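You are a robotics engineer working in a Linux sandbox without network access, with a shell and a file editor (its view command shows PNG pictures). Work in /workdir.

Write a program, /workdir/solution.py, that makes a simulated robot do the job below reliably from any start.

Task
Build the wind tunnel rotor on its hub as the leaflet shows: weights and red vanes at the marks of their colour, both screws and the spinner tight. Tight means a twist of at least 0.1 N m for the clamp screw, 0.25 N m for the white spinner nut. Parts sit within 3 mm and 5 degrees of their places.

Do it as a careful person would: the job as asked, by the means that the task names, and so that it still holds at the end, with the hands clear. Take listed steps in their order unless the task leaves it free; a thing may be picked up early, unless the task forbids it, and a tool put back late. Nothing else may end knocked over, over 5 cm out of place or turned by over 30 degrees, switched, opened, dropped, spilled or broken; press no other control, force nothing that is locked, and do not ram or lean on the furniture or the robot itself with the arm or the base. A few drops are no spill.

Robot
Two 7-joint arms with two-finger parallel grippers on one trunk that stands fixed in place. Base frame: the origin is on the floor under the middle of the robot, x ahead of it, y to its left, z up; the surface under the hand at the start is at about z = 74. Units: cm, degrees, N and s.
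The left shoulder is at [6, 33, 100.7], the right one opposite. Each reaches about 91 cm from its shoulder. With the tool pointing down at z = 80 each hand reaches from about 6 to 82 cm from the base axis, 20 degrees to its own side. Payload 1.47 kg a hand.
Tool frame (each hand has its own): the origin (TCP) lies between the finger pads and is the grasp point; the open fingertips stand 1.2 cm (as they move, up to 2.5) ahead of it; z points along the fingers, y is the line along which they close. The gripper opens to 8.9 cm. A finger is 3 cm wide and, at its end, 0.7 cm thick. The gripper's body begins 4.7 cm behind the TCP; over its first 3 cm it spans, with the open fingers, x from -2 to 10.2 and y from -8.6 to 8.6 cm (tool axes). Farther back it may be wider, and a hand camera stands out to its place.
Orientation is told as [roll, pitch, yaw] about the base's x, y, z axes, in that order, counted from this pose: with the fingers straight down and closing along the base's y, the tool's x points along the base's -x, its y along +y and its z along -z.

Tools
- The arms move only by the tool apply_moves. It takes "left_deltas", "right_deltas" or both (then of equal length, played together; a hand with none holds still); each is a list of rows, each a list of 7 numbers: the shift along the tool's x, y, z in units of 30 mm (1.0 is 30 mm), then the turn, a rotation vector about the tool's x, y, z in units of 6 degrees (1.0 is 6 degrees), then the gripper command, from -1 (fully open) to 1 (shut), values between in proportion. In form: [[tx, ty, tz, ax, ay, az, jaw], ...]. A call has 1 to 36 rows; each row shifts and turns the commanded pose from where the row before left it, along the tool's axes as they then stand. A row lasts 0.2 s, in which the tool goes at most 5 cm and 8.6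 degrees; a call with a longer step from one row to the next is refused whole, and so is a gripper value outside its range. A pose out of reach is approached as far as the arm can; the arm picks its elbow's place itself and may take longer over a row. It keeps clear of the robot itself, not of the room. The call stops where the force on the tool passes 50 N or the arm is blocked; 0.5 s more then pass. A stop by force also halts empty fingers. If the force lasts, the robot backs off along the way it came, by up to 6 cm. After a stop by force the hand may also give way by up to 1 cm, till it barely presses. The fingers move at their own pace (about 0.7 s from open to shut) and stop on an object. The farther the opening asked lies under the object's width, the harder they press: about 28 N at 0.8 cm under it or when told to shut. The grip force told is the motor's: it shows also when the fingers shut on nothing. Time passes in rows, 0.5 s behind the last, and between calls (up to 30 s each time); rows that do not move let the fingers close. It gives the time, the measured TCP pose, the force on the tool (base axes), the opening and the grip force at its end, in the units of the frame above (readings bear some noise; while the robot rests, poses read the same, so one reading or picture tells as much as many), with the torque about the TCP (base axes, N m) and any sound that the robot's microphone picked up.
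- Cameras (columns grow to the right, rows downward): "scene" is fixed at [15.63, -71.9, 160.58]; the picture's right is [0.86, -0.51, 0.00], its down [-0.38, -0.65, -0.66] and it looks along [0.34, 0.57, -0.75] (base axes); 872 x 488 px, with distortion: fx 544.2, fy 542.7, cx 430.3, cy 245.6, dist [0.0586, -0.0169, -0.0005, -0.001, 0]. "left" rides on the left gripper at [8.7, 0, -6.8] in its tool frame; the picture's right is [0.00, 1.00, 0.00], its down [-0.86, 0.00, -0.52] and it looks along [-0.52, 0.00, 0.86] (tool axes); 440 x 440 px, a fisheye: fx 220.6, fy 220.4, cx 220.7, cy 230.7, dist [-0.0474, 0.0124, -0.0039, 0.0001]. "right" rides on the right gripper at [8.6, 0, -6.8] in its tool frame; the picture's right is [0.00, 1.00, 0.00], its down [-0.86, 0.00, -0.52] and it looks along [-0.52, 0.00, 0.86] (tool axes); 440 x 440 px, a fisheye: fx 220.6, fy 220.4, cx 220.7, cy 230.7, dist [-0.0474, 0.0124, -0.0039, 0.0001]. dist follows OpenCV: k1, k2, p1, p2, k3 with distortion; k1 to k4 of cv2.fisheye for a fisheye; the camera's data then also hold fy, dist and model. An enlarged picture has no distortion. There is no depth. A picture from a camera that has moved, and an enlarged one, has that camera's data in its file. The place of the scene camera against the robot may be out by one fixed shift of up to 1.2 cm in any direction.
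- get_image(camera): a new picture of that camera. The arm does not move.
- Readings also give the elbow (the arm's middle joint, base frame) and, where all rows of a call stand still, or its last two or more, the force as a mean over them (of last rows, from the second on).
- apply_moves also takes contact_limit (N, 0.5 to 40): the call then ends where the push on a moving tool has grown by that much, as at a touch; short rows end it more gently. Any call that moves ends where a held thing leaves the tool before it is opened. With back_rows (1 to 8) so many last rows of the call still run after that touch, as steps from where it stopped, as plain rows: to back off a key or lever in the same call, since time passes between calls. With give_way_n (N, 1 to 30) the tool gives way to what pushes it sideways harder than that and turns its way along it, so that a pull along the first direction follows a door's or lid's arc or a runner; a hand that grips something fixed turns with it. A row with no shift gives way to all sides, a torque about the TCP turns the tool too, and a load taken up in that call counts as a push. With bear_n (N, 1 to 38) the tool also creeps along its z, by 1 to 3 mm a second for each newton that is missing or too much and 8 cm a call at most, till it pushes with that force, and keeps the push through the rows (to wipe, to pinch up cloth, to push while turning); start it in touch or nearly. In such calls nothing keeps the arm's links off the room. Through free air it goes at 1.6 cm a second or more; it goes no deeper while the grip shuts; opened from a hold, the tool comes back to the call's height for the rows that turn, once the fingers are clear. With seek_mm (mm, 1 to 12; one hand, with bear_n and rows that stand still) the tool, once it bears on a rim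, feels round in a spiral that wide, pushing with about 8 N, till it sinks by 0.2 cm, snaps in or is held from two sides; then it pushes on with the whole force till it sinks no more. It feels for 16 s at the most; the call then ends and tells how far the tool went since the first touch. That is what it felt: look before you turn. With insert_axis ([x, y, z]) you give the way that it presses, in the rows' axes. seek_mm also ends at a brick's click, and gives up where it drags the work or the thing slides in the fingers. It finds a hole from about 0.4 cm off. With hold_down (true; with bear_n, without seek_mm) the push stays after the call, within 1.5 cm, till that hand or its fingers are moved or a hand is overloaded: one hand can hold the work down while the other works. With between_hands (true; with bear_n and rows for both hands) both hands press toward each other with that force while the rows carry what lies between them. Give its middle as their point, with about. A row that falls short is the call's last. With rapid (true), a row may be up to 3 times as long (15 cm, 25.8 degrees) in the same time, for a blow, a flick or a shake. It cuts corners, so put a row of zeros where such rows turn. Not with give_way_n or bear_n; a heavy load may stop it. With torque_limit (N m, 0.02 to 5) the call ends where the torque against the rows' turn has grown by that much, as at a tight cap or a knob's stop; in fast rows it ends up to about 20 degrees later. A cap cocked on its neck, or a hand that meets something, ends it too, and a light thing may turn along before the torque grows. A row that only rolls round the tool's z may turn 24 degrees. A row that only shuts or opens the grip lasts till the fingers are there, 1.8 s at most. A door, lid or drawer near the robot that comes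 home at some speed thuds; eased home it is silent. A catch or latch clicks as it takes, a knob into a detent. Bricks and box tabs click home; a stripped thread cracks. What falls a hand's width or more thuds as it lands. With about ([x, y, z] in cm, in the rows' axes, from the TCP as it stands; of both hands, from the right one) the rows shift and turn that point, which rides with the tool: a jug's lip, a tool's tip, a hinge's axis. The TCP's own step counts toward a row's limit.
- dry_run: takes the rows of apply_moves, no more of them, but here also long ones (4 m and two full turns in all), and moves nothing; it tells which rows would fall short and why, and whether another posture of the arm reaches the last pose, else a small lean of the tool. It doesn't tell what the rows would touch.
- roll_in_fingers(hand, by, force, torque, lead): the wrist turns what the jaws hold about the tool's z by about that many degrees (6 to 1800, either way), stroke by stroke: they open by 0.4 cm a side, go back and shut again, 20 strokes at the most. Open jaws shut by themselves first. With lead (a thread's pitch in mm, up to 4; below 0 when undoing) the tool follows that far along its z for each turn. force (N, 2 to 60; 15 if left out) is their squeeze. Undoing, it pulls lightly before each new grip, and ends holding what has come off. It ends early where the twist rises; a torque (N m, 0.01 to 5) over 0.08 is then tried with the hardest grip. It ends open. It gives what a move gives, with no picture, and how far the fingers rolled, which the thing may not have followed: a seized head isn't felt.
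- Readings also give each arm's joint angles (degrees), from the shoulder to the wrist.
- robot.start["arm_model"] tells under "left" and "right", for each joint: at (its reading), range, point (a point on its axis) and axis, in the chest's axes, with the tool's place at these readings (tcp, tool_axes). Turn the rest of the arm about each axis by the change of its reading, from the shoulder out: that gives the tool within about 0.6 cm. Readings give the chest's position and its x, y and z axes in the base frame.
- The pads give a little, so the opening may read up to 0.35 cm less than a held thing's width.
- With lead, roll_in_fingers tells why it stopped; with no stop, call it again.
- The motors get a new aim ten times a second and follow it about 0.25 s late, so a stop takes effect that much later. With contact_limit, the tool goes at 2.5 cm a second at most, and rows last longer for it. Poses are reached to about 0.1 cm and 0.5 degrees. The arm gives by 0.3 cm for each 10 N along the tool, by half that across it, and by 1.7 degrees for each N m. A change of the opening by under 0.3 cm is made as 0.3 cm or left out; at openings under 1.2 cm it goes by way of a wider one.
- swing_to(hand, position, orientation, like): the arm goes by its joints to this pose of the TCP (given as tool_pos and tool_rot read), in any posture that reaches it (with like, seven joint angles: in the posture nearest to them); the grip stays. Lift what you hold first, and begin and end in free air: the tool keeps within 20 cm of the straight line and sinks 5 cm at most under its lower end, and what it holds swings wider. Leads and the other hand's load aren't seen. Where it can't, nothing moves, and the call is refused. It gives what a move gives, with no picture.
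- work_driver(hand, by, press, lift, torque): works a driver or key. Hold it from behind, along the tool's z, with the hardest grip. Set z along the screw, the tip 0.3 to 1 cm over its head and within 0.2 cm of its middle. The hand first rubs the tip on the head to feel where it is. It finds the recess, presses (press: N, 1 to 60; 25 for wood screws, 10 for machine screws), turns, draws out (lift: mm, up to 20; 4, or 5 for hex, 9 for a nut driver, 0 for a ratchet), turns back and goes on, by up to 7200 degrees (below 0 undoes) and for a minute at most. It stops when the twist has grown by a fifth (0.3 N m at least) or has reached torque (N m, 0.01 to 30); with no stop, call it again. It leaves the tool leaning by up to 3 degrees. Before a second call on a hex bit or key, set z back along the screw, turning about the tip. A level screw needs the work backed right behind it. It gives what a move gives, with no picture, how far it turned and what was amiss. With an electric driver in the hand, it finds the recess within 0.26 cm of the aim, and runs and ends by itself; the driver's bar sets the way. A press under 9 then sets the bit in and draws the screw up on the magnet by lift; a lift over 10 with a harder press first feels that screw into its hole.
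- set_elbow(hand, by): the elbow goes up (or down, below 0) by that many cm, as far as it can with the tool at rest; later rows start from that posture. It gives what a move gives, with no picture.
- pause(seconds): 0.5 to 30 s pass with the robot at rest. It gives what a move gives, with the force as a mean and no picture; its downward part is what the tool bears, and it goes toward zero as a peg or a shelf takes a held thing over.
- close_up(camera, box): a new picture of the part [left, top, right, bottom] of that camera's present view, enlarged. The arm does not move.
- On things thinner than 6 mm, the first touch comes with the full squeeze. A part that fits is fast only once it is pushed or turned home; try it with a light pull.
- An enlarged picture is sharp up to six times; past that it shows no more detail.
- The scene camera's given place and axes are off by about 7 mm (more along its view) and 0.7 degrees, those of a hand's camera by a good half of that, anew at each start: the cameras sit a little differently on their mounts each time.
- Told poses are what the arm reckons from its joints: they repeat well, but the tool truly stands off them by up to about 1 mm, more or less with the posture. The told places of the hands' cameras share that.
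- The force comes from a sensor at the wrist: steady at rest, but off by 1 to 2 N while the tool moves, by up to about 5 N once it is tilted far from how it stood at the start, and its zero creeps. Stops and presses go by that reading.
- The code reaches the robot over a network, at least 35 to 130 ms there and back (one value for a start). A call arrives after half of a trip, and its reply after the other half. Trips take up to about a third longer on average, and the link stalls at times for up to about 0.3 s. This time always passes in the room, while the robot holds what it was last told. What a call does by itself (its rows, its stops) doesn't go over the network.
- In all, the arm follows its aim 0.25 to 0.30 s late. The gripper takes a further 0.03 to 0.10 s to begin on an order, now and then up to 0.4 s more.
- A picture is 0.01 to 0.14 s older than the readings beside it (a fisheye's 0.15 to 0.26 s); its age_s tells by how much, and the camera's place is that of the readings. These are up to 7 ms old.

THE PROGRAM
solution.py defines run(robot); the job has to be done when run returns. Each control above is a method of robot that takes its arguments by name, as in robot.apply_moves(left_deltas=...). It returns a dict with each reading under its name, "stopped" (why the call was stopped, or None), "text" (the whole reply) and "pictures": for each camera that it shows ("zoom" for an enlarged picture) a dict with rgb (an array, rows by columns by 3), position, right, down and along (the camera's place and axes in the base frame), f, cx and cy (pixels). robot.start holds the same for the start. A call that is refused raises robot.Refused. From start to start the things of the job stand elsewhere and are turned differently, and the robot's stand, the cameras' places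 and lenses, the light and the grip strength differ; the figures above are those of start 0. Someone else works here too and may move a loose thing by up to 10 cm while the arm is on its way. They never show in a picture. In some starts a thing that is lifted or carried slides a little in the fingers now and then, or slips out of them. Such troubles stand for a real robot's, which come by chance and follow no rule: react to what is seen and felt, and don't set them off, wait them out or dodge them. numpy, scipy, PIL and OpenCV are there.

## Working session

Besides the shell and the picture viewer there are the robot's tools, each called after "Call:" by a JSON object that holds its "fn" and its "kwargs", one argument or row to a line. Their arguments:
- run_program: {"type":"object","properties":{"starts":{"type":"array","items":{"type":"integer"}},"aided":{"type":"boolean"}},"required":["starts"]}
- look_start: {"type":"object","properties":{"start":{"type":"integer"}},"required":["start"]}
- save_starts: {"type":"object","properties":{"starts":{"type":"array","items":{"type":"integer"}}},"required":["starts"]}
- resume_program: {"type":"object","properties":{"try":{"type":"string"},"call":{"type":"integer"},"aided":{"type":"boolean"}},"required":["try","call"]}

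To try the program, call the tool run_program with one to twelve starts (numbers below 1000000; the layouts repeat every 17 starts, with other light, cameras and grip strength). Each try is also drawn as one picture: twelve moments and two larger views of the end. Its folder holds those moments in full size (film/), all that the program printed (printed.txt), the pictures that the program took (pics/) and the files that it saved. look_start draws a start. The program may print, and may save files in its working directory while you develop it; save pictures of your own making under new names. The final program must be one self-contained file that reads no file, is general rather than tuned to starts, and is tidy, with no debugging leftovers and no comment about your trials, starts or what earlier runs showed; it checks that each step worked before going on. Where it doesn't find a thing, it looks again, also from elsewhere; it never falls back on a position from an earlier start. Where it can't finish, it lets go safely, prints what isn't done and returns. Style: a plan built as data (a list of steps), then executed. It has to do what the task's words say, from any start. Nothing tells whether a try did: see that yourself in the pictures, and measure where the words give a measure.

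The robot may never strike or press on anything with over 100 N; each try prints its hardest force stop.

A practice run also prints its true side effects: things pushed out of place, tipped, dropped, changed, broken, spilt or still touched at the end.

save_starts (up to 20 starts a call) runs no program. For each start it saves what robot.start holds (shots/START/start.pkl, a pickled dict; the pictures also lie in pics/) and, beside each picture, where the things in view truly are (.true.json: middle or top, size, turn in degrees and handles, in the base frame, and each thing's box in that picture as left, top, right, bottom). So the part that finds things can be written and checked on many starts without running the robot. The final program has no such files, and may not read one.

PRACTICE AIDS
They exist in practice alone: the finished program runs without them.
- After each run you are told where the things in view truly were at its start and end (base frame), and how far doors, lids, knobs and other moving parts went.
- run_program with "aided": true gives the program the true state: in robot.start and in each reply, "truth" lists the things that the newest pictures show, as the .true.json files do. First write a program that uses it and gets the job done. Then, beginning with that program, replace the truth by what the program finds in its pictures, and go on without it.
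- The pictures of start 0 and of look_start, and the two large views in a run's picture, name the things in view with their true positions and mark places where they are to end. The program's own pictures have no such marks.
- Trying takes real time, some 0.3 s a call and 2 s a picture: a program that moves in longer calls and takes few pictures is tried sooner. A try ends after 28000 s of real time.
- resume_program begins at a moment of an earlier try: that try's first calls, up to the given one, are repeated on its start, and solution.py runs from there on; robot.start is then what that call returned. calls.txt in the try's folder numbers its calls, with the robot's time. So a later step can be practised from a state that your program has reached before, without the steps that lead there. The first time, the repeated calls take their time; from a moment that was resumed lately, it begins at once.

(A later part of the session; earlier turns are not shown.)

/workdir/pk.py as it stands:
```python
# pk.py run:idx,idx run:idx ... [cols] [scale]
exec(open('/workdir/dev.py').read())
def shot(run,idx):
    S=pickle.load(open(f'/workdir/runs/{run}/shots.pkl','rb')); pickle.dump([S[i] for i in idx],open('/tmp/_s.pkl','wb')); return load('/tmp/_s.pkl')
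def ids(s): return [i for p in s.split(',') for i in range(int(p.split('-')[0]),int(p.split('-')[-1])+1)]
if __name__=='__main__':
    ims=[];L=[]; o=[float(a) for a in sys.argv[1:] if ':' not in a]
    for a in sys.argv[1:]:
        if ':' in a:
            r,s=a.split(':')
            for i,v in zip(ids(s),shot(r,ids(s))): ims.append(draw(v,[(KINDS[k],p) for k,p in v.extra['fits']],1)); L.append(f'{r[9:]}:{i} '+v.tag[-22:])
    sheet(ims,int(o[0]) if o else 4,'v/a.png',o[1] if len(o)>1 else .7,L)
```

Call:
{"fn": "run_program", "kwargs": {
  "starts": [18,19,22,30,31,27,25,29,23,24,17,26]
}}

```text
start 18: the program ran to its end; ended at 2148 s after 934 calls; force stops 0; side effects: none; picture: runs/025_start18/film.png
truly, at the start (base frame, cm): brass balance weight middle [33.4, 19.1, 76.0], turned -76.0 degrees; brass balance weight middle [30.1, 8.5, 75.4], turned 18.0 degrees; blue balance weight middle [34.4, 15.0, 76.0], turned -76.0 degrees; blue balance weight middle [38.8, -0.3, 75.4], turned -139.0 degrees; steel dowel pin middle [37.4, 20.1, 76.8], turned -76.0 degrees; steel dowel pin middle [38.5, 16.0, 76.8], turned -76.0 degrees; black rotor vane middle [53.8, -33.7, 75.1], turned -172.0 degrees; black rotor vane middle [70.9, -40.3, 76.6], turned -77.0 degrees; red gauge vane middle [50.4, -45.1, 76.6], turned -77.0 degrees; black rotor vane middle [62.7, -42.2, 76.6], turned -77.0 degrees; black rotor vane middle [77.4, -12.5, 75.1], turned 79.0 degrees; black rotor vane middle [54.5, -44.1, 76.6], turned -77.0 degrees; red gauge vane middle [68.4, -24.8, 75.1], turned 54.0 degrees; black rotor vane middle [48.8, -26.7, 75.2], turned 27.0 degrees; rotor clamp disc middle [56.1, 18.3, 75.0], turned 110.0 degrees; yellow power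 ring middle [42.9, 36.3, 74.9], turned 131.0 degrees
truly, at the end (base frame, cm): brass balance weight middle [59.4, -17.5, 80.4], turned 94.0 degrees; brass balance weight middle [54.5, -18.7, 80.4], turned -124.0 degrees; blue balance weight middle [53.3, -13.7, 80.4], turned 95.0 degrees; blue balance weight middle [58.3, -12.5, 80.4], turned 1.0 degrees; steel dowel pin middle [59.9, -14.8, 81.2], turned -102.0 degrees; steel dowel pin middle [52.8, -16.4, 81.2], turned -99.0 degrees; black rotor vane middle [49.9, -6.6, 80.6], turned 126.0 degrees; black rotor vane middle [62.8, -24.6, 80.5], turned -55.0 degrees; red gauge vane middle [47.3, -22.0, 80.6], turned -145.0 degrees; black rotor vane middle [54.5, -26.5, 80.5], turned -100.0 degrees; black rotor vane middle [58.1, -4.6, 80.6], turned 81.0 degrees; black rotor vane middle [45.4, -13.8, 80.6], turned 171.0 degrees; red gauge vane middle [65.4, -9.1, 80.6], turned 36.0 degrees; black rotor vane middle [67.3, -17.4, 80.5], turned -10.0 degrees; rotor clamp disc middle [56.4, -15.6, 83.0], turned 102.0 degrees; yellow power ring middle [56.4, -15.6, 85.0], turned 85.0 degrees
fit red vane 1: the red vane slipped out of the right hand
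fit black vane 6: the black vane slipped out of the left hand
left []
real 2322 cpu 162

start 19: the program ran to its end; ended at 2164 s after 898 calls; force stops 0; side effects: none; picture: runs/025_start19/film.png
truly, at the start (base frame, cm): brass balance weight middle [46.3, 46.1, 75.4], turned -178.0 degrees; brass balance weight middle [35.4, 28.1, 75.4], turned 158.0 degrees; blue balance weight middle [31.8, 39.3, 75.4], turned -44.0 degrees; blue balance weight middle [53.6, 19.0, 75.4], turned 30.0 degrees; steel dowel pin middle [41.2, 47.3, 76.2], turned 42.0 degrees; steel dowel pin middle [42.0, 36.4, 76.8], turned -82.0 degrees; black rotor vane middle [62.0, -20.5, 76.6], turned -81.0 degrees; black rotor vane middle [74.4, -18.6, 76.6], turned -81.0 degrees; red gauge vane middle [53.7, -21.8, 76.6], turned -81.0 degrees; black rotor vane middle [50.8, -7.0, 75.1], turned 142.0 degrees; black rotor vane middle [76.2, -2.2, 75.1], turned 26.0 degrees; black rotor vane middle [57.8, -21.1, 76.6], turned -81.0 degrees; red gauge vane middle [70.3, -19.2, 76.6], turned -81.0 degrees; black rotor vane middle [49.5, -22.4, 76.6], turned -81.0 degrees; rotor clamp disc middle [66.3, 24.7, 75.0], turned -64.0 degrees; yellow power ring middle [64.6, 45.4, 74.9], turned -71.0 degrees
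truly, at the end (base frame, cm): brass balance weight middle [59.7, 4.4, 80.4], turned -90.0 degrees; brass balance weight middle [54.7, 3.8, 80.4], turned -1.0 degrees; blue balance weight middle [54.0, 8.7, 80.4], turned 157.0 degrees; steel dowel pin middle [53.3, 6.1, 81.2], turned 119.0 degrees; steel dowel pin middle [60.4, 7.1, 81.2], turned 13.0 degrees; black rotor vane middle [54.1, -4.1, 80.5], turned -104.0 degrees; black rotor vane middle [62.5, -2.9, 80.5], turned -59.0 degrees; red gauge vane middle [47.3, 0.9, 80.6], turned -149.0 degrees; black rotor vane middle [59.6, 17.4, 80.5], turned 76.0 degrees; black rotor vane middle [51.2, 16.1, 80.5], turned 121.0 degrees; black rotor vane middle [46.1, 9.4, 80.5], turned 166.0 degrees; red gauge vane middle [66.4, 12.3, 80.5], turned 31.0 degrees; black rotor vane middle [67.6, 3.9, 80.5], turned -14.0 degrees; rotor clamp disc middle [56.8, 6.6, 83.0], turned 98.0 degrees; yellow power ring middle [56.9, 6.6, 85.0], turned -103.0 degrees; green radio ring middle [56.9, 6.6, 86.5], turned 11.0 degrees
fit screw 2: the fingers closed to 0.0 cm, which is not the screw's width
fit screw 2: the fingers closed to 0.0 cm, which is not the screw's width
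fit screw 2: the fingers closed to 0.0 cm, which is not the screw's width
fit screw 2: the screw is not where it was
left []
real 2382 cpu 198

start 22: the program ran to its end; ended at 2226 s after 903 calls; force stops 0; side effects: none; picture: runs/025_start22/film.png
truly, at the start (base frame, cm): brass balance weight middle [43.3, 22.0, 75.4], turned -14.0 degrees; brass balance weight middle [52.8, 15.1, 76.0], turned -60.0 degrees; blue balance weight middle [50.7, 18.7, 76.0], turned -60.0 degrees; blue balance weight middle [48.2, -1.3, 75.4], turned -54.0 degrees; steel dowel pin middle [52.2, 24.5, 76.8], turned -60.0 degrees; steel dowel pin middle [54.3, 20.9, 76.8], turned -60.0 degrees; black rotor vane middle [58.6, -39.7, 76.6], turned -90.0 degrees; black rotor vane middle [71.2, -39.5, 76.6], turned -90.0 degrees; red gauge vane middle [50.2, -39.7, 76.6], turned -90.0 degrees; black rotor vane middle [62.8, -39.6, 76.6], turned -90.0 degrees; black rotor vane middle [79.1, -37.4, 74.9], turned 87.0 degrees; black rotor vane middle [54.4, -39.7, 76.6], turned -90.0 degrees; red gauge vane middle [71.9, -27.6, 75.1], turned -163.0 degrees; black rotor vane middle [44.9, -44.5, 75.2], turned -91.0 degrees; rotor clamp disc middle [72.5, 5.5, 75.0], turned 77.0 degrees; yellow power ring middle [75.5, 21.6, 74.9], turned 35.0 degrees
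truly, at the end (base frame, cm): brass balance weight middle [63.0, -15.3, 80.4], turned 142.0 degrees; brass balance weight middle [57.9, -15.4, 80.4], turned 38.0 degrees; blue balance weight middle [57.9, -10.3, 80.4], turned -82.0 degrees; blue balance weight middle [63.0, -10.3, 80.4], turned 170.0 degrees; steel dowel pin middle [56.8, -12.9, 81.2], turned 9.0 degrees; steel dowel pin middle [64.1, -12.8, 81.2], turned -22.0 degrees; black rotor vane middle [56.1, -2.6, 80.6], turned 113.0 degrees; black rotor vane middle [70.7, -17.0, 80.6], turned -22.0 degrees; red gauge vane middle [70.7, -8.5, 80.6], turned 23.0 degrees; black rotor vane middle [64.6, -2.6, 80.6], turned 67.0 degrees; black rotor vane middle [64.8, -23.1, 80.5], turned -67.0 degrees; black rotor vane middle [50.2, -8.7, 80.6], turned 158.0 degrees; red gauge vane middle [50.2, -17.2, 80.5], turned -157.0 degrees; black rotor vane middle [56.3, -23.1, 80.5], turned -112.0 degrees; rotor clamp disc middle [60.5, -12.8, 83.0], turned -90.0 degrees; yellow power ring middle [60.4, -12.8, 85.0], turned 5.0 degrees
fit red vane 1: the red vane slipped out of the right hand
fit red vane 1: the red vane is not where it was
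fit red vane 2: the red vane slipped out of the right hand
left []
real 2385 cpu 160

start 30: the program ran to its end; ended at 1832 s after 738 calls; force stops 0; side effects: none; picture: runs/025_start30/film.png
truly, at the start (base frame, cm): brass balance weight middle [40.1, 37.3, 75.4], turned -8.0 degrees; brass balance weight middle [39.0, 15.9, 76.0], turned -79.0 degrees; blue balance weight middle [33.0, 22.2, 75.4], turned 111.0 degrees; blue balance weight middle [34.6, 4.8, 75.4], turned -165.0 degrees; steel dowel pin middle [31.8, 28.0, 76.2], turned 165.0 degrees; steel dowel pin middle [42.3, 20.8, 76.8], turned -79.0 degrees; black rotor vane middle [59.2, -35.8, 76.6], turned -80.0 degrees; black rotor vane middle [71.6, -33.5, 76.6], turned -80.0 degrees; red gauge vane middle [50.9, -37.3, 76.6], turned -80.0 degrees; black rotor vane middle [63.3, -35.0, 76.6], turned -80.0 degrees; black rotor vane middle [89.7, -30.2, 75.1], turned 16.0 degrees; black rotor vane middle [55.0, -36.5, 76.6], turned -80.0 degrees; red gauge vane middle [75.0, -17.9, 75.1], turned -72.0 degrees; black rotor vane middle [49.6, -24.1, 75.1], turned -32.0 degrees; rotor clamp disc middle [63.2, 14.1, 75.0], turned 77.0 degrees; yellow power ring middle [51.7, 31.8, 74.9], turned -10.0 degrees
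truly, at the end (base frame, cm): brass balance weight middle [59.4, -11.1, 80.4], turned -155.0 degrees; brass balance weight middle [54.4, -12.0, 80.4], turned 33.0 degrees; blue balance weight middle [53.5, -7.0, 80.4], turned 91.0 degrees; blue balance weight middle [58.5, -6.1, 80.4], turned -137.0 degrees; steel dowel pin middle [52.9, -9.6, 81.2], turned 121.0 degrees; steel dowel pin middle [60.0, -8.4, 81.2], turned 139.0 degrees; black rotor vane middle [50.4, 0.3, 80.6], turned 123.0 degrees; black rotor vane middle [62.5, -18.3, 80.5], turned -57.0 degrees; red gauge vane middle [47.1, -15.0, 80.6], turned -147.0 degrees; black rotor vane middle [54.1, -19.8, 80.5], turned -102.0 degrees; black rotor vane middle [67.3, -11.4, 80.6], turned -12.0 degrees; black rotor vane middle [45.6, -6.8, 80.6], turned 170.0 degrees; red gauge vane middle [65.8, -3.0, 80.6], turned 33.0 degrees; black rotor vane middle [58.7, 1.8, 80.6], turned 78.0 degrees; rotor clamp disc middle [56.4, -9.0, 83.0], turned -81.0 degrees; yellow power ring middle [56.5, -9.0, 85.0], turned 69.0 degrees
left []
real 1981 cpu 106

start 31: the program ran to its end; ended at 1768 s after 847 calls; force stops 0; side effects: none; picture: runs/025_start31/film.png
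truly, at the start (base frame, cm): brass balance weight middle [41.5, 24.3, 75.4], turned 15.0 degrees; brass balance weight middle [39.0, 1.0, 75.4], turned 40.0 degrees; blue balance weight middle [40.1, 19.8, 75.4], turned 17.0 degrees; blue balance weight middle [40.2, -3.6, 75.4], turned -86.0 degrees; steel dowel pin middle [48.3, 21.2, 76.2], turned 144.0 degrees; steel dowel pin middle [46.6, 14.0, 76.8], turned -105.0 degrees; black rotor vane middle [37.2, -45.7, 76.6], turned -107.0 degrees; black rotor vane middle [64.5, -29.7, 75.1], turned 93.0 degrees; red gauge vane middle [29.1, -43.2, 76.6], turned -107.0 degrees; black rotor vane middle [41.2, -46.9, 76.6], turned -107.0 degrees; black rotor vane middle [71.1, -50.7, 75.1], turned -58.0 degrees; black rotor vane middle [33.1, -44.4, 76.6], turned -107.0 degrees; red gauge vane middle [45.2, -48.1, 76.6], turned -107.0 degrees; black rotor vane middle [40.5, -28.3, 75.1], turned -27.0 degrees; rotor clamp disc middle [66.7, 19.6, 75.0], turned -69.0 degrees; yellow power ring middle [60.8, 1.1, 74.9], turned -80.0 degrees
truly, at the end (base frame, cm): brass balance weight middle [50.4, -22.3, 80.4], turned -134.0 degrees; brass balance weight middle [45.5, -21.0, 80.4], turned 35.0 degrees; blue balance weight middle [46.7, -16.1, 80.4], turned -4.0 degrees; blue balance weight middle [51.7, -17.4, 80.4], turned 19.0 degrees; steel dowel pin middle [45.1, -18.3, 81.2], turned -13.0 degrees; steel dowel pin middle [52.1, -20.1, 81.3], turned 97.0 degrees; black rotor vane middle [47.1, -8.2, 80.6], turned 98.0 degrees; black rotor vane middle [57.4, -25.9, 82.0], turned -37.0 degrees; red gauge vane middle [37.6, -20.7, 80.6], turned -171.0 degrees; black rotor vane middle [41.9, -28.0, 80.6], turned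 -127.0 degrees; black rotor vane middle [50.1, -30.2, 80.6], turned -82.0 degrees; black rotor vane middle [39.8, -12.5, 80.6], turned 143.0 degrees; red gauge vane middle [59.6, -17.7, 80.6], turned 8.0 degrees; black rotor vane middle [55.3, -10.3, 80.6], turned 53.0 degrees; rotor clamp disc middle [66.7, 19.6, 75.0], turned -69.0 degrees; yellow power ring middle [60.8, 1.1, 74.9], turned -80.0 degrees
fit black vane 2: the black vane is not to be made out in the left hand
fit black vane 2: the black vane is not to be made out in the right hand
fit black vane 6: the fingers closed to 0.0 cm, which is not the black vane's width
fit black vane 6: the fingers closed to 0.0 cm, which is not the black vane's width
fit black vane 6: the fingers closed to 0.0 cm, which is not the black vane's width
fit black vane 6: the fingers closed to 0.0 cm, which is not the black vane's width
fit black vane 6: the fingers closed to 0.0 cm, which is not the black vane's width
fit black vane 6: the top of the black vane is 1.7 cm off its height
left ['fit black vane 6', 'fit clamp disc 1']
real 1804 cpu 157

start 27: the program ran to its end; ended at 1806 s after 700 calls; force stops 0; side effects: none; picture: runs/025_start27/film.png
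truly, at the start (base frame, cm): brass balance weight middle [39.7, 32.4, 75.4], turned -137.0 degrees; brass balance weight middle [37.9, 12.2, 76.0], turned -97.0 degrees; blue balance weight middle [33.6, 21.7, 74.7], turned -108.0 degrees; blue balance weight middle [33.7, 12.1, 75.4], turned -80.0 degrees; steel dowel pin middle [42.1, 39.0, 76.2], turned -151.0 degrees; steel dowel pin middle [42.6, 15.9, 76.8], turned -97.0 degrees; black rotor vane middle [45.6, -38.6, 76.6], turned -95.0 degrees; black rotor vane middle [64.7, -48.0, 75.1], turned -128.0 degrees; red gauge vane middle [37.2, -37.9, 76.6], turned -95.0 degrees; black rotor vane middle [49.8, -39.0, 76.6], turned -95.0 degrees; black rotor vane middle [58.7, -30.1, 75.1], turned 167.0 degrees; black rotor vane middle [41.4, -38.2, 76.6], turned -95.0 degrees; red gauge vane middle [54.0, -39.4, 76.6], turned -95.0 degrees; black rotor vane middle [33.1, -37.5, 76.6], turned -95.0 degrees; rotor clamp disc middle [61.4, 12.5, 75.0], turned 35.0 degrees; yellow power ring middle [46.5, 27.7, 74.9], turned 1.0 degrees
truly, at the end (base frame, cm): brass balance weight middle [52.4, -14.9, 80.4], turned 74.0 degrees; brass balance weight middle [47.3, -14.5, 80.4], turned 3.0 degrees; blue balance weight middle [47.8, -9.3, 80.4], turned -174.0 degrees; blue balance weight middle [52.9, -9.8, 80.4], turned 131.0 degrees; steel dowel pin middle [46.5, -11.8, 81.2], turned 151.0 degrees; steel dowel pin middle [53.7, -12.4, 81.2], turned 107.0 degrees; black rotor vane middle [46.8, -1.5, 80.5], turned 107.0 degrees; black rotor vane middle [59.9, -17.2, 80.5], turned -28.0 degrees; red gauge vane middle [39.5, -15.4, 80.5], turned -163.0 degrees; black rotor vane middle [45.0, -22.0, 80.5],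 turned -118.0 degrees; black rotor vane middle [55.2, -2.3, 80.5], turned 62.0 degrees; black rotor vane middle [40.2, -6.9, 80.5], turned 152.0 degrees; red gauge vane middle [60.7, -8.8, 80.5], turned 17.0 degrees; black rotor vane middle [53.4, -22.7, 80.5], turned -73.0 degrees; rotor clamp disc middle [50.1, -12.1, 83.0], turned -94.0 degrees; yellow power ring middle [50.1, -12.1, 85.0], turned -147.0 degrees
left []
real 1896 cpu 97

start 25: the program ran to its end; ended at 1781 s after 743 calls; force stops 0; side effects: none; picture: runs/025_start25/film.png
truly, at the start (base frame, cm): brass balance weight middle [44.1, 11.2, 75.4], turned -48.0 degrees; brass balance weight middle [55.9, -2.2, 76.0], turned -76.0 degrees; blue balance weight middle [38.5, -4.0, 75.4], turned 50.0 degrees; blue balance weight middle [40.9, -24.4, 75.4], turned 118.0 degrees; steel dowel pin middle [58.0, 6.9, 76.8], turned -76.0 degrees; steel dowel pin middle [59.0, 2.9, 76.8], turned -76.0 degrees; black rotor vane middle [43.9, -55.1, 76.6], turned -107.0 degrees; black rotor vane middle [56.0, -58.7, 76.6], turned -107.0 degrees; red gauge vane middle [35.2, -37.9, 75.1], turned 122.0 degrees; black rotor vane middle [47.9, -56.3, 76.6], turned -107.0 degrees; black rotor vane middle [60.4, -62.0, 76.3], turned 78.0 degrees; black rotor vane middle [39.9, -53.9, 76.6], turned -107.0 degrees; red gauge vane middle [53.2, -41.8, 75.1], turned 140.0 degrees; black rotor vane middle [31.8, -51.5, 76.6], turned -107.0 degrees; rotor clamp disc middle [82.4, 19.4, 75.0], turned -152.0 degrees; yellow power ring middle [59.4, -15.7, 74.9], turned 85.0 degrees
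truly, at the end (base frame, cm): brass balance weight middle [54.4, -30.2, 80.4], turned -74.0 degrees; blue balance weight middle [50.6, -24.1, 80.4], turned -75.0 degrees; blue balance weight middle [55.6, -25.2, 80.4], turned -9.0 degrees; steel dowel pin middle [49.0, -26.3, 81.2], turned 144.0 degrees; steel dowel pin middle [56.0, -28.0, 81.2], turned -110.0 degrees; black rotor vane middle [43.5, -20.7, 80.5], turned 145.0 degrees; black rotor vane middle [54.4, -38.1, 80.6], turned -80.0 degrees; red gauge vane middle [41.6, -29.0, 80.6], turned -171.0 degrees; black rotor vane middle [59.0, -18.1, 80.5], turned 55.0 degrees; black rotor vane middle [61.6, -33.5, 80.6], turned -35.0 degrees; black rotor vane middle [50.7, -16.2, 80.6], turned 100.0 degrees; red gauge vane middle [63.5, -25.2, 80.6], turned 10.0 degrees; black rotor vane middle [46.1, -36.2, 80.5], turned -125.0 degrees; rotor clamp disc middle [52.5, -27.2, 83.0], turned -104.0 degrees; yellow power ring middle [52.5, -27.2, 85.0], turned 143.0 degrees; green radio ring middle [52.6, -27.1, 86.5], turned -118.0 degrees
left []
real 1950 cpu 111

start 29: the program ran to its end; ended at 2208 s after 1108 calls; force stops 1, the hardest at 62 N; side effects: rig screw0 on the floor; picture: runs/025_start29/film.png
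truly, at the start (base frame, cm): brass balance weight middle [59.5, 21.7, 75.4], turned 122.0 degrees; brass balance weight middle [46.4, -8.3, 75.4], turned 15.0 degrees; blue balance weight middle [40.7, 11.9, 75.4], turned -152.0 degrees; blue balance weight middle [40.4, -0.8, 75.4], turned -53.0 degrees; steel dowel pin middle [58.8, 1.1, 76.2], turned -43.0 degrees; steel dowel pin middle [52.0, 9.3, 76.8], turned 172.0 degrees; black rotor vane middle [42.6, -55.8, 76.6], turned -93.0 degrees; black rotor vane middle [55.2, -56.5, 76.6], turned -93.0 degrees; red gauge vane middle [34.2, -55.4, 76.6], turned -93.0 degrees; black rotor vane middle [35.1, -37.0, 75.1], turned 142.0 degrees; black rotor vane middle [65.3, -63.0, 75.1], turned -108.0 degrees; black rotor vane middle [38.4, -55.6, 76.6], turned -93.0 degrees; red gauge vane middle [51.0, -56.3, 76.6], turned -93.0 degrees; black rotor vane middle [30.0, -55.1, 76.6], turned -93.0 degrees; rotor clamp disc middle [69.4, -12.3, 75.0], turned 1.0 degrees; yellow power ring middle [39.6, -16.5, 74.9], turned -175.0 degrees
truly, at the end (base frame, cm): brass balance weight middle [54.0, -30.9, 80.4], turned 148.0 degrees; brass balance weight middle [49.0, -29.8, 80.4], turned -127.0 degrees; blue balance weight middle [50.1, -24.8, 80.4], turned 171.0 degrees; blue balance weight middle [55.1, -25.9, 80.4], turned 143.0 degrees; steel dowel pin middle [55.6, -28.5, 81.3], turned 179.0 degrees; steel dowel pin middle [48.5, -27.2, 81.3], turned 130.0 degrees; black rotor vane middle [42.8, -21.6, 80.6], turned 146.0 degrees; black rotor vane middle [50.0, -16.9, 80.6], turned 100.0 degrees; red gauge vane middle [41.1, -29.8, 80.6], turned -170.0 degrees; black rotor vane middle [58.3, -18.7, 80.6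], turned 55.0 degrees; black rotor vane middle [61.2, -34.1, 80.6], turned -35.0 degrees; black rotor vane middle [45.7, -37.0, 80.6], turned -125.0 degrees; red gauge vane middle [63.0, -25.8, 80.6], turned 11.0 degrees; black rotor vane middle [54.1, -38.8, 80.6], turned -79.0 degrees; rotor clamp disc middle [52.0, -27.9, 83.0], turned 80.0 degrees; yellow power ring middle [41.0, -9.0, 74.9], turned -66.0 degrees
fit screw 2: the screw did not stay in its hole
fit screw 2: the fingers closed to 0.0 cm, which is not the screw's width
fit screw 2: no screw is to be seen
fit screw 2: the fingers closed to 0.0 cm, which is not the screw's width
fit screw 2: the screw is not where it was
fit screw 2: the screw is not where it was
left ['fit screw 2', 'tighten screw 1']
real 2259 cpu 235

start 23: the program ran to its end; ended at 1918 s after 779 calls; force stops 0; side effects: none; picture: runs/025_start23/film.png
truly, at the start (base frame, cm): brass balance weight middle [46.0, 22.0, 75.4], turned -128.0 degrees; brass balance weight middle [53.8, 20.3, 76.0], turned -109.0 degrees; blue balance weight middle [45.0, 9.0, 75.4], turned 21.0 degrees; blue balance weight middle [43.7, 18.0, 75.4], turned -29.0 degrees; steel dowel pin middle [47.5, 17.0, 76.2], turned -40.0 degrees; steel dowel pin middle [59.1, 23.0, 76.8], turned -109.0 degrees; black rotor vane middle [56.3, -38.8, 76.6], turned -90.0 degrees; black rotor vane middle [68.9, -38.7, 76.6], turned -90.0 degrees; red gauge vane middle [47.9, -38.8, 76.6], turned -90.0 degrees; black rotor vane middle [61.6, -27.4, 75.1], turned -144.0 degrees; black rotor vane middle [82.5, -34.8, 75.1], turned -72.0 degrees; black rotor vane middle [52.1, -38.8, 76.6], turned -90.0 degrees; red gauge vane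 middle [64.7, -38.7, 76.6], turned -90.0 degrees; black rotor vane middle [48.0, -26.6, 75.1], turned -6.0 degrees; rotor clamp disc middle [73.4, 12.5, 75.0], turned -89.0 degrees; yellow power ring middle [74.1, 32.7, 74.9], turned 126.0 degrees
truly, at the end (base frame, cm): brass balance weight middle [62.8, -13.3, 80.4], turned 18.0 degrees; brass balance weight middle [57.6, -13.1, 80.4], turned -24.0 degrees; blue balance weight middle [62.9, -8.2, 80.4], turned 18.0 degrees; blue balance weight middle [57.8, -8.0, 80.4], turned -45.0 degrees; steel dowel pin middle [63.9, -10.7, 81.2], turned -76.0 degrees; steel dowel pin middle [56.7, -10.5, 81.2], turned -114.0 degrees; black rotor vane middle [50.1, -6.1, 80.5], turned 156.0 degrees; black rotor vane middle [64.2, -21.0, 80.5], turned -70.0 degrees; red gauge vane middle [49.9, -14.5, 80.5], turned -159.0 degrees; black rotor vane middle [64.8, -0.5, 80.5], turned 66.0 degrees; black rotor vane middle [70.4, -15.2, 80.5], turned -24.0 degrees; black rotor vane middle [55.7, -20.8, 80.5], turned -114.0 degrees; red gauge vane middle [70.7, -6.7, 80.5], turned 21.0 degrees; black rotor vane middle [56.4, -0.2, 80.5], turned 111.0 degrees; rotor clamp disc middle [60.3, -10.7, 83.0], turned -91.0 degrees; yellow power ring middle [60.3, -10.7, 85.0], turned -163.0 degrees
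fit brass weight 2: the right arm met something on its way
fit black vane 6: the right forearm has no room on the way to the black vane
fit screw 1: the screw did not stay in its hole
fit screw 2: the screw did not stay in its hole
left []
real 2117 cpu 105

start 24: the program ran to its end; ended at 2147 s after 823 calls; force stops 0; side effects: none; picture: runs/025_start24/film.png
truly, at the start (base frame, cm): brass balance weight middle [33.0, 17.3, 75.4], turned -167.0 degrees; brass balance weight middle [29.8, 20.3, 75.4], turned 83.0 degrees; blue balance weight middle [33.8, 25.7, 75.4], turned -77.0 degrees; blue balance weight middle [32.3, 5.7, 75.4], turned -16.0 degrees; steel dowel pin middle [33.7, 22.3, 76.2], turned -159.0 degrees; steel dowel pin middle [44.7, 27.8, 76.8], turned -72.0 degrees; black rotor vane middle [58.6, -33.8, 76.6], turned -85.0 degrees; black rotor vane middle [71.5, -11.9, 75.1], turned -11.0 degrees; red gauge vane middle [38.4, -23.7, 75.1], turned 160.0 degrees; black rotor vane middle [62.8, -33.5, 76.6], turned -85.0 degrees; black rotor vane middle [80.2, -37.2, 75.1], turned -87.0 degrees; black rotor vane middle [54.4, -34.2, 76.6], turned -85.0 degrees; red gauge vane middle [67.0, -33.1, 76.6], turned -85.0 degrees; black rotor vane middle [44.6, -39.6, 75.2], turned -79.0 degrees; rotor clamp disc middle [61.1, 12.9, 75.0], turned -170.0 degrees; yellow power ring middle [65.3, 27.4, 74.9], turned -9.0 degrees
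truly, at the end (base frame, cm): brass balance weight middle [47.0, -9.2, 80.4], turned 40.0 degrees; brass balance weight middle [52.0, -8.5, 80.4], turned 55.0 degrees; blue balance weight middle [46.2, -4.2, 80.4], turned -36.0 degrees; blue balance weight middle [51.2, -3.5, 80.4], turned 117.0 degrees; steel dowel pin middle [52.6, -5.8, 81.3], turned 52.0 degrees; steel dowel pin middle [45.5, -6.9, 81.2], turned 1.0 degrees; black rotor vane middle [51.8, 4.5, 80.5], turned 76.0 degrees; black rotor vane middle [59.9, -9.0, 80.5], turned -14.0 degrees; red gauge vane middle [58.6, -0.6, 80.5], turned 31.0 degrees; black rotor vane middle [46.4, -17.1, 80.5], turned -104.0 degrees; black rotor vane middle [54.8, -15.9, 80.5], turned -59.0 degrees; black rotor vane middle [43.4, 3.2, 80.5], turned 121.0 degrees; red gauge vane middle [39.6, -12.1, 80.5], turned -149.0 degrees; black rotor vane middle [38.3, -3.6, 80.5], turned 166.0 degrees; rotor clamp disc middle [49.1, -6.4, 83.0], turned -81.0 degrees; yellow power ring middle [49.1, -6.3, 85.0], turned 67.0 degrees
fit black vane 1: the clamp disc is not where it was
fit black vane 1: the clamp disc slipped out of the right hand
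left []
real 2407 cpu 284

start 17: the program ran to its end; ended at 1753 s after 697 calls; force stops 0; side effects: none; picture: runs/025_start17/film.png
truly, at the start (base frame, cm): brass balance weight middle [32.3, 41.5, 75.4], turned -33.0 degrees; brass balance weight middle [36.3, 12.9, 76.0], turned -51.0 degrees; blue balance weight middle [37.5, 31.7, 75.4], turned 97.0 degrees; blue balance weight middle [38.9, 9.6, 76.0], turned -51.0 degrees; steel dowel pin middle [49.7, 24.7, 76.2], turned -67.0 degrees; steel dowel pin middle [36.9, 18.8, 76.8], turned -51.0 degrees; black rotor vane middle [58.2, -33.3, 76.6], turned -76.0 degrees; black rotor vane middle [70.4, -30.3, 76.6], turned -76.0 degrees; red gauge vane middle [43.5, -16.6, 75.1], turned 77.0 degrees; black rotor vane middle [62.2, -32.3, 76.6], turned -76.0 degrees; black rotor vane middle [74.5, -29.3, 76.6], turned -76.0 degrees; black rotor vane middle [54.1, -34.3, 76.6], turned -76.0 degrees; red gauge vane middle [67.1, -3.5, 75.1], turned 136.0 degrees; black rotor vane middle [45.5, -27.4, 75.1], turned 14.0 degrees; rotor clamp disc middle [61.4, 15.4, 75.0], turned 8.0 degrees; yellow power ring middle [47.4, 31.1, 74.9], turned 30.0 degrees
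truly, at the end (base frame, cm): brass balance weight middle [57.6, -8.1, 80.4], turned 35.0 degrees; brass balance weight middle [52.6, -9.3, 80.4], turned -40.0 degrees; blue balance weight middle [51.4, -4.4, 80.4], turned 53.0 degrees; blue balance weight middle [56.3, -3.1, 80.4], turned -40.0 degrees; steel dowel pin middle [58.0, -5.4, 81.3], turned -91.0 degrees; steel dowel pin middle [50.9, -7.1, 81.2], turned -83.0 degrees; black rotor vane middle [47.9, 2.7, 80.5], turned 127.0 degrees; black rotor vane middle [61.1, -15.1, 80.5], turned -53.0 degrees; red gauge vane middle [45.6, -12.9, 80.6], turned -143.0 degrees; black rotor vane middle [52.9, -17.2, 80.5], turned -98.0 degrees; black rotor vane middle [65.4, -7.8, 80.6], turned -8.0 degrees; black rotor vane middle [43.5, -4.6, 80.5], turned 172.0 degrees; red gauge vane middle [63.3, 0.4, 80.6], turned 37.0 degrees; black rotor vane middle [56.1, 4.7, 80.5], turned 81.0 degrees; rotor clamp disc middle [54.5, -6.3, 83.0], turned 104.0 degrees; yellow power ring middle [54.4, -6.2, 85.0], turned -8.0 degrees
left []
real 1902 cpu 112

start 26: the program ran to its end; ended at 1601 s after 646 calls; force stops 0; side effects: none; picture: runs/025_start26/film.png
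truly, at the start (base frame, cm): brass balance weight middle [38.3, 26.3, 75.4], turned -175.0 degrees; brass balance weight middle [43.3, 10.6, 76.0], turned -76.0 degrees; blue balance weight middle [42.3, 14.7, 76.0], turned -76.0 degrees; blue balance weight middle [30.7, 6.4, 75.4], turned 83.0 degrees; steel dowel pin middle [31.5, 17.3, 76.2], turned -55.0 degrees; steel dowel pin middle [46.4, 15.7, 76.8], turned -76.0 degrees; black rotor vane middle [38.5, -25.3, 75.1], turned -19.0 degrees; black rotor vane middle [62.6, -39.3, 76.6], turned -80.0 degrees; red gauge vane middle [41.9, -43.0, 76.6], turned -80.0 degrees; black rotor vane middle [54.3, -40.7, 76.6], turned -80.0 degrees; black rotor vane middle [61.3, -22.5, 74.9], turned 128.0 degrees; black rotor vane middle [46.1, -42.2, 76.6], turned -80.0 degrees; red gauge vane middle [58.5, -40.0, 76.6], turned -80.0 degrees; black rotor vane middle [37.8, -43.7, 76.6], turned -80.0 degrees; rotor clamp disc middle [61.6, 7.4, 75.0], turned -81.0 degrees; yellow power ring middle [53.4, 28.4, 74.9], turned -108.0 degrees
truly, at the end (base frame, cm): brass balance weight middle [52.2, -13.6, 80.4], turned 49.0 degrees; brass balance weight middle [47.1, -14.2, 80.4], turned -75.0 degrees; blue balance weight middle [51.7, -8.5, 80.4], turned -75.0 degrees; blue balance weight middle [46.5, -9.1, 80.4], turned 59.0 degrees; steel dowel pin middle [45.8, -11.7, 81.2], turned 156.0 degrees; steel dowel pin middle [53.0, -10.9, 81.2], turned -106.0 degrees; black rotor vane middle [44.0, -1.7, 80.5], turned 119.0 degrees; black rotor vane middle [54.8, -21.0, 80.5], turned -61.0 degrees; red gauge vane middle [39.7, -16.7, 80.5], turned -151.0 degrees; black rotor vane middle [46.3, -22.0, 80.5], turned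 -106.0 degrees; black rotor vane middle [52.4, -0.7, 80.5], turned 74.0 degrees; black rotor vane middle [38.7, -8.3, 80.5], turned 164.0 degrees; red gauge vane middle [59.1, -5.9, 80.5], turned 29.0 degrees; black rotor vane middle [60.1, -14.4, 80.5], turned -16.0 degrees; rotor clamp disc middle [49.4, -11.4, 83.0], turned -83.0 degrees; yellow power ring middle [49.4, -11.4, 85.0], turned -140.0 degrees
left []
real 1750 cpu 98
```

```bash
cd /workdir
python3 an.py 025 22 | cut -c1-150
```

```text
== 025_start17 last: tighten the spinner | seeks 5 links (8.0, 'driver', '1') elbow (106, '186')
  419/p96 load2 [ 0.19 0.02 -0.21] 0.25 0.86 0
  613/p134 load2 [ 0.21 -0.18 -0.02] 0.87 0.69 1
  623/p136 load2 [ 0.35 -0.16 0.1 ] 0.60 0.64 0
== 025_start18 last: tighten the spinner | seeks 4 links (8.0, 'driver', '1') elbow (103, '869')
  288/p67 examined dowel pin [80.16 52.61 74.6 ] [1.96 2.12 1.6 ] 0.00 0.02
  445/p109 TROUBLE fit red vane 1 the red vane slipped out of the right hand
  552/p134 handover [ 0.13 -0.08 -0.09] [ 2.09 -1.52 3.88] 0.38
  630/p149 load2 [-0.01 0.01 0.41] 1.75 0.62 1
  691/p160 TROUBLE fit black vane 6 the black vane slipped out of the left hand
  862/p200 load2 [ 0.39 -0.04 0.07] 1.58 0.87 0
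== 025_start19 last: tighten the spinner | seeks 7 links (5.6, 'driver', '488') elbow (104, '833')
  362/p69 height red vane 0.05
  510/p99 load2 [-0.04 0.01 0.26] 8.05 0.91 0
  563/p108 height clamp disc 0.06
  588/p115 examined screw [ 49.04 -21.14 74.46] [-0.39 3.32 2.6 ] 75.00 0.37
  593/p117 TROUBLE fit screw 2 the fingers closed to 0.0 cm, which is not the screw's width
  603/p120 examined screw [ 48.66 -17.76 77.06] [ 0.64 -0.95 -0.53] 73.92 0.32
  625/p127 sight screw [-0.12 0.16] 0.60 0.44
  627/p128 sight screw [0.22 0.5 ] 3.24 0.37
  629/p129 sight screw [-0.06 -0.09] 0.34 0.39
  632/p130 TROUBLE fit screw 2 the fingers closed to 0.0 cm, which is not the screw's width
  644/p133 examined screw [61.95 0.37 82.81] [ 2.06 0.99 -1.72] 75.00 0.33
  666/p139 examined screw [ 47.93 -16.08 77.06] [ 0.92 -1.71 0. ] 75.00 0.31
  682/p144 TROUBLE fit screw 2 the fingers closed to 0.0 cm, which is not the screw's width
  692/p147 examined screw [61.37 -0.43 82.81] [-2.18 -0.28 -1.72] 75.00 0.37
  703/p151 sight screw [-0.78 -0.63] 0.27 0.43
  703/p151 TROUBLE fit screw 2 the screw is not where it was
  712/p154 examined screw [61. -0.51 82.81] [0.1 0.23 0. ] 75.00 0.34
  731/p160 examined screw [43.46 27.98 75.9 ] [-2.36 -2.84 -0.2 ] 75.35 0.15
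  #767  right hand out of reach, approached as far as the arm can: row 5 (row 5: the arm is stretched; short by 0.9 c
  851/p186 height yellow ring 0.05
== 025_start22 last: tighten the spinner | seeks 5 links (5.1, 'driver', '569') elbow (106, '341')
  347/p73 TROUBLE fit red vane 1 the red vane slipped out of the right hand
  356/p76 examined red vane [ 58.83 -16.85 82.46]
  374/p82 examined red vane [ 70.18 -32.83 75.46] [-0.01 0.04 0. ] 120.00 0.41
  376/p83 sight red vane [-0.17 -0.19] 2.13 0.33
  376/p83 TROUBLE fit red vane 1 the red vane is not where it was
  385/p86 examined red vane [ 70.17 -32.79 75.46] [-0.06 -0.76 0.32] 92.03 0.44
  418/p94 load2 [-0.03 0. 0.17] 1.82 0.75 1
  443/p99 TROUBLE fit red vane 2 the red vane slipped out of the right hand
  483/p108 sight black vane [-0.16 -0.26] 0.92 0.40
  485/p109 sight black vane [ 0.18 -0.42] 1.83 0.46
  487/p110 sight black vane [ 0.23 -0.5 ] 2.12 0.47
  497/p113 load2 [0.28 0.01 0.2 ] 6.59 0.81 1
  512/p114 sight black vane [-0.14 -0.49] 1.25 0.47
  538/p119 sight black vane [-0.08 -0.43] 1.82 0.38
  713/p157 load2 [ 0.15 -0. 0.19] 1.44 0.55 1
  818/p179 load2 [ 0.24 -0.21 0.11] 0.75 0.78 1
  831/p181 load2 [ 0.29 -0.15 0.09] 0.43 0.87 0
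== 025_start23 last: tighten the spinner | seeks 8 links (1.2, 'driver', '524') elbow (106, '251')
  238/p61 load2 [-0.56 0.01 1.43] 16.61 0.87 0
  240/p61 TROUBLE fit brass weight 2 the right arm met something on its way
  426/p91 sight black vane [ 0.03 -0.16] 0.67 0.49
  507/p105 load2 [-0.06 0.03 0.06] 2.00 0.83 1
  525/p109 TROUBLE fit black vane 6 the right forearm has no room on the way to the black vane
  538/p113 handover [0.21 0.17 0.22] [ 1.43 -0.52 0.5 ] 0.43
  624/p131 sight screw [0. 0.] 0.00 0.00
  624/p131 TROUBLE fit screw 1 the screw did not stay in its hole
  651/p138 sight screw [0. 0.] 0.00 0.00
  651/p138 TROUBLE fit screw 2 the screw did not stay in its hole
  686/p148 load2 [-0.16 0.01 0.3 ] 0.54 0.62 1
  707/p152 load2 [ 0.42 -0.12 0.12] 2.13 0.82 0
== 025_start24 last: tighten the spinner | seeks 2 links (2.5, 'driver', '571') elbow (103, '388')
  368/p82 sight clamp disc [ 0.27 -0.36] 0.32 0.10
  370/p83 sight clamp disc [ 0.31 -0.46] 2.67 0.06
  370/p83 TROUBLE fit black vane 1 the clamp disc is not where it was
  387/p88 no clear way -0.67
  #388  right hand out of reach, approached as far as the arm can: row 2 (row 2: the arm is stretched; short by 1.3 c
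  389/p88 TROUBLE fit black vane 1 the clamp disc slipped out of the right hand
  445/p101 sight black vane [0.17 0.51] 1.67 0.36
  449/p103 sight black vane [ 0. -0.05] 0.16 0.38
  569/p129 sight black vane [ 0.03 -0.24] 0.69 0.48
  576/p131 handover [ 0.06 0.05 -0.01] [-3.29 -0.66 -0.6 ] 0.41
  734/p168 load2 [ 0. -0.14 0.17] 0.23 0.58 1
== 025_start25 last: tighten the spinner | seeks 4 links (5.0, 'driver', '502') elbow (107, '562')
== 025_start26 last: tighten the spinner | seeks 5 links (8.0, 'driver', '1') elbow (111, '217')
  575/p125 load2 [ 0.1 -0.13 0.11] 0.60 0.55 1
== 025_start27 last: tighten the spinner | seeks 3 links (6.5, 'driver', '321') elbow (104, '524')
  608/p127 load2 [ 0.34 0.26 -0.04] 0.04 0.73 1
  625/p130 load2 [0.14 0.2 0.04] 0.86 0.62 1
== 025_start29 last: fit screw 2 | seeks 8 links (8.0, 'driver', '1') elbow (108, '209')
  583/p114 height clamp disc 0.05
  #614 stopped in row 1 (right hand): the force on the tool passed its limit at 62 N (the readings are from after the
  #615 heard: thud, thud 
  616/p122 TROUBLE fit screw 2 the screw did not stay in its hole
  625/p125 examined screw [ 51.34 -31.34 82.62] [-0.02 -0.05 0. ] 0.00 0.22
  746/p162 examined screw [50.92 0.99 75.9 ] [2.9 1.9 0.06] 75.00 0.19
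  764/p168 examined screw [52.6 11.39 74.46] [-0.62 -2.14 1.27] 49.65 0.46
  776/p172 TROUBLE fit screw 2 the fingers closed to 0.0 cm, which is not the screw's width
  787/p175 examined screw [51.91 9.05 75.73] [ 1.48 2.28 -1.32] 78.25 0.31
  805/p181 examined screw [50.88 1.01 75.9 ] [ 2.33 -2.04 0.06] 75.00 0.19
  814/p184 examined screw [52.02 9.69 75.49] [-0.31 -0.6 -0.01] 74.43 0.35
  915/p215 TROUBLE fit screw 2 no screw is to be seen
  1035/p252 examined screw [51.64 5.17 75.54] [-0.05 -0.04 0.09] 57.24 0.45
  1042/p254 TROUBLE fit screw 2 the fingers closed to 0.0 cm, which is not the screw's width
  1054/p257 examined screw [51.51 5.29 75.63] [-0.44 -4.16 0.27] 0.00 0.40
  1058/p258 sight screw [-0.71 0.04] 0.15 0.32
  1058/p258 TROUBLE fit screw 2 the screw is not where it was
  1068/p261 examined screw [51.07 1.13 75.9 ] [ 0.26 3.69 -0.46] 76.27 0.33
  1086/p267 examined screw [51.02 1.14 75.9 ] [ 2.28 -2.31 0.06] 75.00 0.26
  1107/p273 sight screw [-0.09 -0.33] 1.35 0.34
  1107/p273 TROUBLE fit screw 2 the screw is not where it was
== 025_start30 last: tighten the spinner | seeks 6 links (2.2, 'driver', '523') elbow (107, '523')
  323/p68 sight red vane [0.07 0.32] 1.37 0.41
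  667/p133 load2 [0.05 0.08 0.18] 0.16 0.71 0
== 025_start31 last: fit black vane 6 | seeks 3 links (8.0, 'driver', '1') elbow (109, '452')
  330/p91 examined brass weight [41.57 24.35 75.4 ] [-0.05 -0.03 0. ] 0.00 0.48
  555/p128 handover [ 0.01 -0.38 0.12] [-1.97 1.74 -4.21] 0.48
  565/p130 handover [-0.06 0.46 0.22] [ 0.61 -1.13 1.42] 0.26
  565/p130 TROUBLE fit black vane 2 the black vane is not to be made out in the left hand
  585/p134 load2 [-0.04 -0. 0.97] 0.10 0.24 1
  585/p134 TROUBLE fit black vane 2 the black vane is not to be made out in the right hand
  715/p159 examined black vane [50.09 28.95 75.52] [ 0.21 -1.37 0.13] 90.25 0.47
  720/p161 TROUBLE fit black vane 6 the fingers closed to 0.0 cm, which is not the black vane's width
  732/p165 sight black vane [-0.04 -0.03] 0.01 0.41
  735/p166 TROUBLE fit black vane 6 the fingers closed to 0.0 cm, which is not the black vane's width
  745/p169 examined black vane [50.24 27.54 75.66] [0.06 0.03 0.01] 90.32 0.48
  747/p170 sight black vane [-0.09 -0.06] 0.16 0.43
  749/p171 sight black vane [-0.03 0.09] 0.11 0.40
  750/p171 TROUBLE fit black vane 6 the fingers closed to 0.0 cm, which is not the black vane's width
  760/p174 examined black vane [50.21 27.53 75.67] [ 0.06 0.06 -0.02] 90.24 0.49
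  767/p176 TROUBLE fit black vane 6 the fingers closed to 0.0 cm, which is not the black vane's width
  778/p179 examined black vane [50.23 27.53 75.65] [0.04 0.04 0. ] 90.30 0.49
  780/p180 sight black vane [-0.05 0.02] 0.14 0.42
  782/p181 sight black vane [-0.08 0.07] 0.05 0.36
  783/p181 TROUBLE fit black vane 6 the fingers closed to 0.0 cm, which is not the black vane's width
  793/p184 examined black vane [50.23 27.59 75.65] [ 0.04 -0.01 -0. ] 90.13 0.49
  795/p185 sight black vane [-0.14 -0.07] 0.63 0.39
```

```bash
cd /workdir && cat lg.sh; ./lg.sh 025_start29 588 617 a | cut -c1-170; python3 pk.py 025_start29:114-124 025_start23:130 4 0.8
```

```text
#!/bin/bash
# lg.sh RUN from to [all]
python3 - "$@" <<'PY'
import sys,re
run,a,b=sys.argv[1],int(sys.argv[2]),int(sys.argv[3]); al=len(sys.argv)>4
for l in open(f'/workdir/runs/{run}/log.txt'):
    m=re.match(r'\[(\d+) \d+s r\d+ (p\d+)\]|   #(\d+)',l)
    n=int(m.group(1) or m.group(3)) if m else n
    if not a<=n<=b: continue
    if l[0]=='[':
        s=(f'{n} {m.group(2)}'+l[m.end():] if m else l).replace('np.float64','')
        if not al and re.search(r' (reach -?0\.[01]|width)',s): continue
        print(re.sub(' +',' ',s.strip())[:200])
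    elif al: l=re.sub(r'stopped in row (\d+) \(\w+ hand\): the force on the tool changed.*?as the tool got.*?(\||$)',r'touch@\1 ',l); print(re.sub(' +',' ',re.sub(r'(left|right) joints allow.*?\]|q\[.*?\]|T\[.*?\]|apply |[{}\',]','',l.rstrip()) if sys.argv[4]=='a' else l.rstrip())[:260])
PY
588 p116 sight screw [-0. 0.01] 0.02 1.00
 #589 r 3 p[50.87 -3.17 78.54] r[0.2 0.2 -21.5] F[0.1 0.1 -0.3] w1.09 g28.2 
589 p116 width 1.09 1.08
 #590 r 5 contact_limit: 25 p[50.82 -3.14 80.05] r[0.2 0.2 -21.5] F[-0.3 -0.2 -0.7] w1.09 g27.6 
 #591 r 36 p[53.0 -23.56 87.97] r[0.3 0.2 74.2] F[0.2 -0.3 -0.6] w1.09 g27.8 
 #592 r 4 p[52.97 -23.86 87.58] r[-0.1 -0.1 70.5] F[-0.1 -0.2 -0.4] w1.09 g27.9 
593 p117 load [0.01 0.04 0.04] 0.00 0.96
 #594 r 2 p[52.95 -23.88 86.09] r[-0.1 -0.1 70.5] F[0.0 -0.4 -0.5] w1.09 g27.9 
 #595 r 2 p[53.1 -23.94 86.11] r[0.0 -0.1 70.5] F[-0.1 -0.4 -0.5] w1.09 g27.7 
 #596 r 2 p[52.95 -23.87 86.1] r[-0.1 -0.1 70.6] F[-0.1 -0.1 -0.4] w1.09 g27.0 
 #597 r 2 p[53.02 -23.85 86.1] r[0.2 0.1 70.2] F[-0.1 -0.3 -0.2] w1.09 g28.2 
 #598 r 7 contact_limit: 4.0 p[52.97 -23.84 85.42] r[0.1 0.1 70.2] F[-0.1 0.2 0.4] w1.09 g28.3 touch@5 touch@5
598 p117 insert screw 0.21 [-0.1 0.2 0.4] [-0.04 0.07]
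 #599 r 3 p[53.0 -23.87 85.34] r[0.1 0.1 70.2] F[-0.1 -0.5 -0.3] w1.63 g0.0 
 #600 r 5 p[53.06 -23.86 92.87] r[0.1 0.1 70.2] F[-0.1 0.1 -0.4] w1.63 g0.0 
601 p118 sight screw [-0.12 -0.03] 0.11 0.97
601 p118 STEP fit screw 2
601 p118 route screw [51.02 1.04 75.9 ] [('right', 1.08, 2.6)]
 #602 r 34 p[50.73 1.17 86.03] r[0.2 0.3 -21.9] F[-0.2 -0.3 -0.5] w2.05 g0.1 
603 p119 sight screw [-0.04 0.07] 0.11 0.97
 #604 r 16 contact_limit: 4.0 p[50.62 1.16 78.57] r[-0.2 -0.1 -22.0] F[-0.3 -0.2 -0.1] w2.05 g0.1 
604 p119 reach 0.02 [-0. -0.09 -0.02]
605 p120 sight screw [0.04 0.02] 0.16 0.98
 #606 r 3 p[50.62 1.17 78.6] r[-0.1 -0.1 -22.0] F[0.0 -0.1 0.0] w1.09 g28.2 
606 p120 width 1.09 1.08
 #607 r 5 contact_limit: 25 p[50.62 1.16 80.09] r[-0.1 -0.1 -22.0] F[0.0 -0.1 -0.5] w1.09 g27.7 
 #608 r 36 p[51.18 -30.44 94.04] r[0.1 1.1 80.4] F[-0.1 0.0 -0.5] w1.09 g27.8 
 #609 r 7 p[51.19 -31.68 87.75] r[0.0 0.1 70.7] F[0.1 -0.2 -0.5] w1.09 g28.2 
610 p121 load [-0.01 0.09 0.04] 0.00 0.95
 #611 r 2 p[51.29 -31.64 86.23] r[0.0 0.1 70.2] F[-0.1 0.0 -0.4] w1.09 g27.9 
 #612 r 2 p[51.27 -31.64 86.13] r[0.0 0.1 70.2] F[0.0 0.0 -0.3] w1.09 g27.3 
 #613 r 7 contact_limit: 4.0 p[51.24 -31.57 85.21] r[0.1 0.1 70.3] F[-0.2 0.7 -3.7] w1.09 g28.4 touch@5 touch@5
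613 p121 insert screw -0.05 [-0.2 0.7 -3.7] [-0.07 0.09]
 #614 r 3 p[51.3 -31.67 85.68] r[0.1 -0.3 70.0] F[-0.5 -0.8 -0.6] w2.18 g0.0 stopped in row 1 (right hand): the force on the tool passed its limit at 62 N (the readings a
 #615 r 5 p[51.33 -31.57 93.14] r[0.0 -0.3 70.1] F[0.1 -0.1 -0.7] w1.63 g0.2 | heard: thud thud | stops so far: 1 the hardest at 62 N
616 p122 sight screw [-0.18 -0.71] 0.01 0.66
616 p122 TROUBLE fit screw 2 the screw did not stay in its hole
616 p122 STEP fit screw 2
 #617 r 4 p[51.37 -31.35 90.06] r[0.0 0.2 92.1] F[0.3 -0.1 -0.6] w8.9 g0.1 | stops so far: 1 the hardest at 62 N
```

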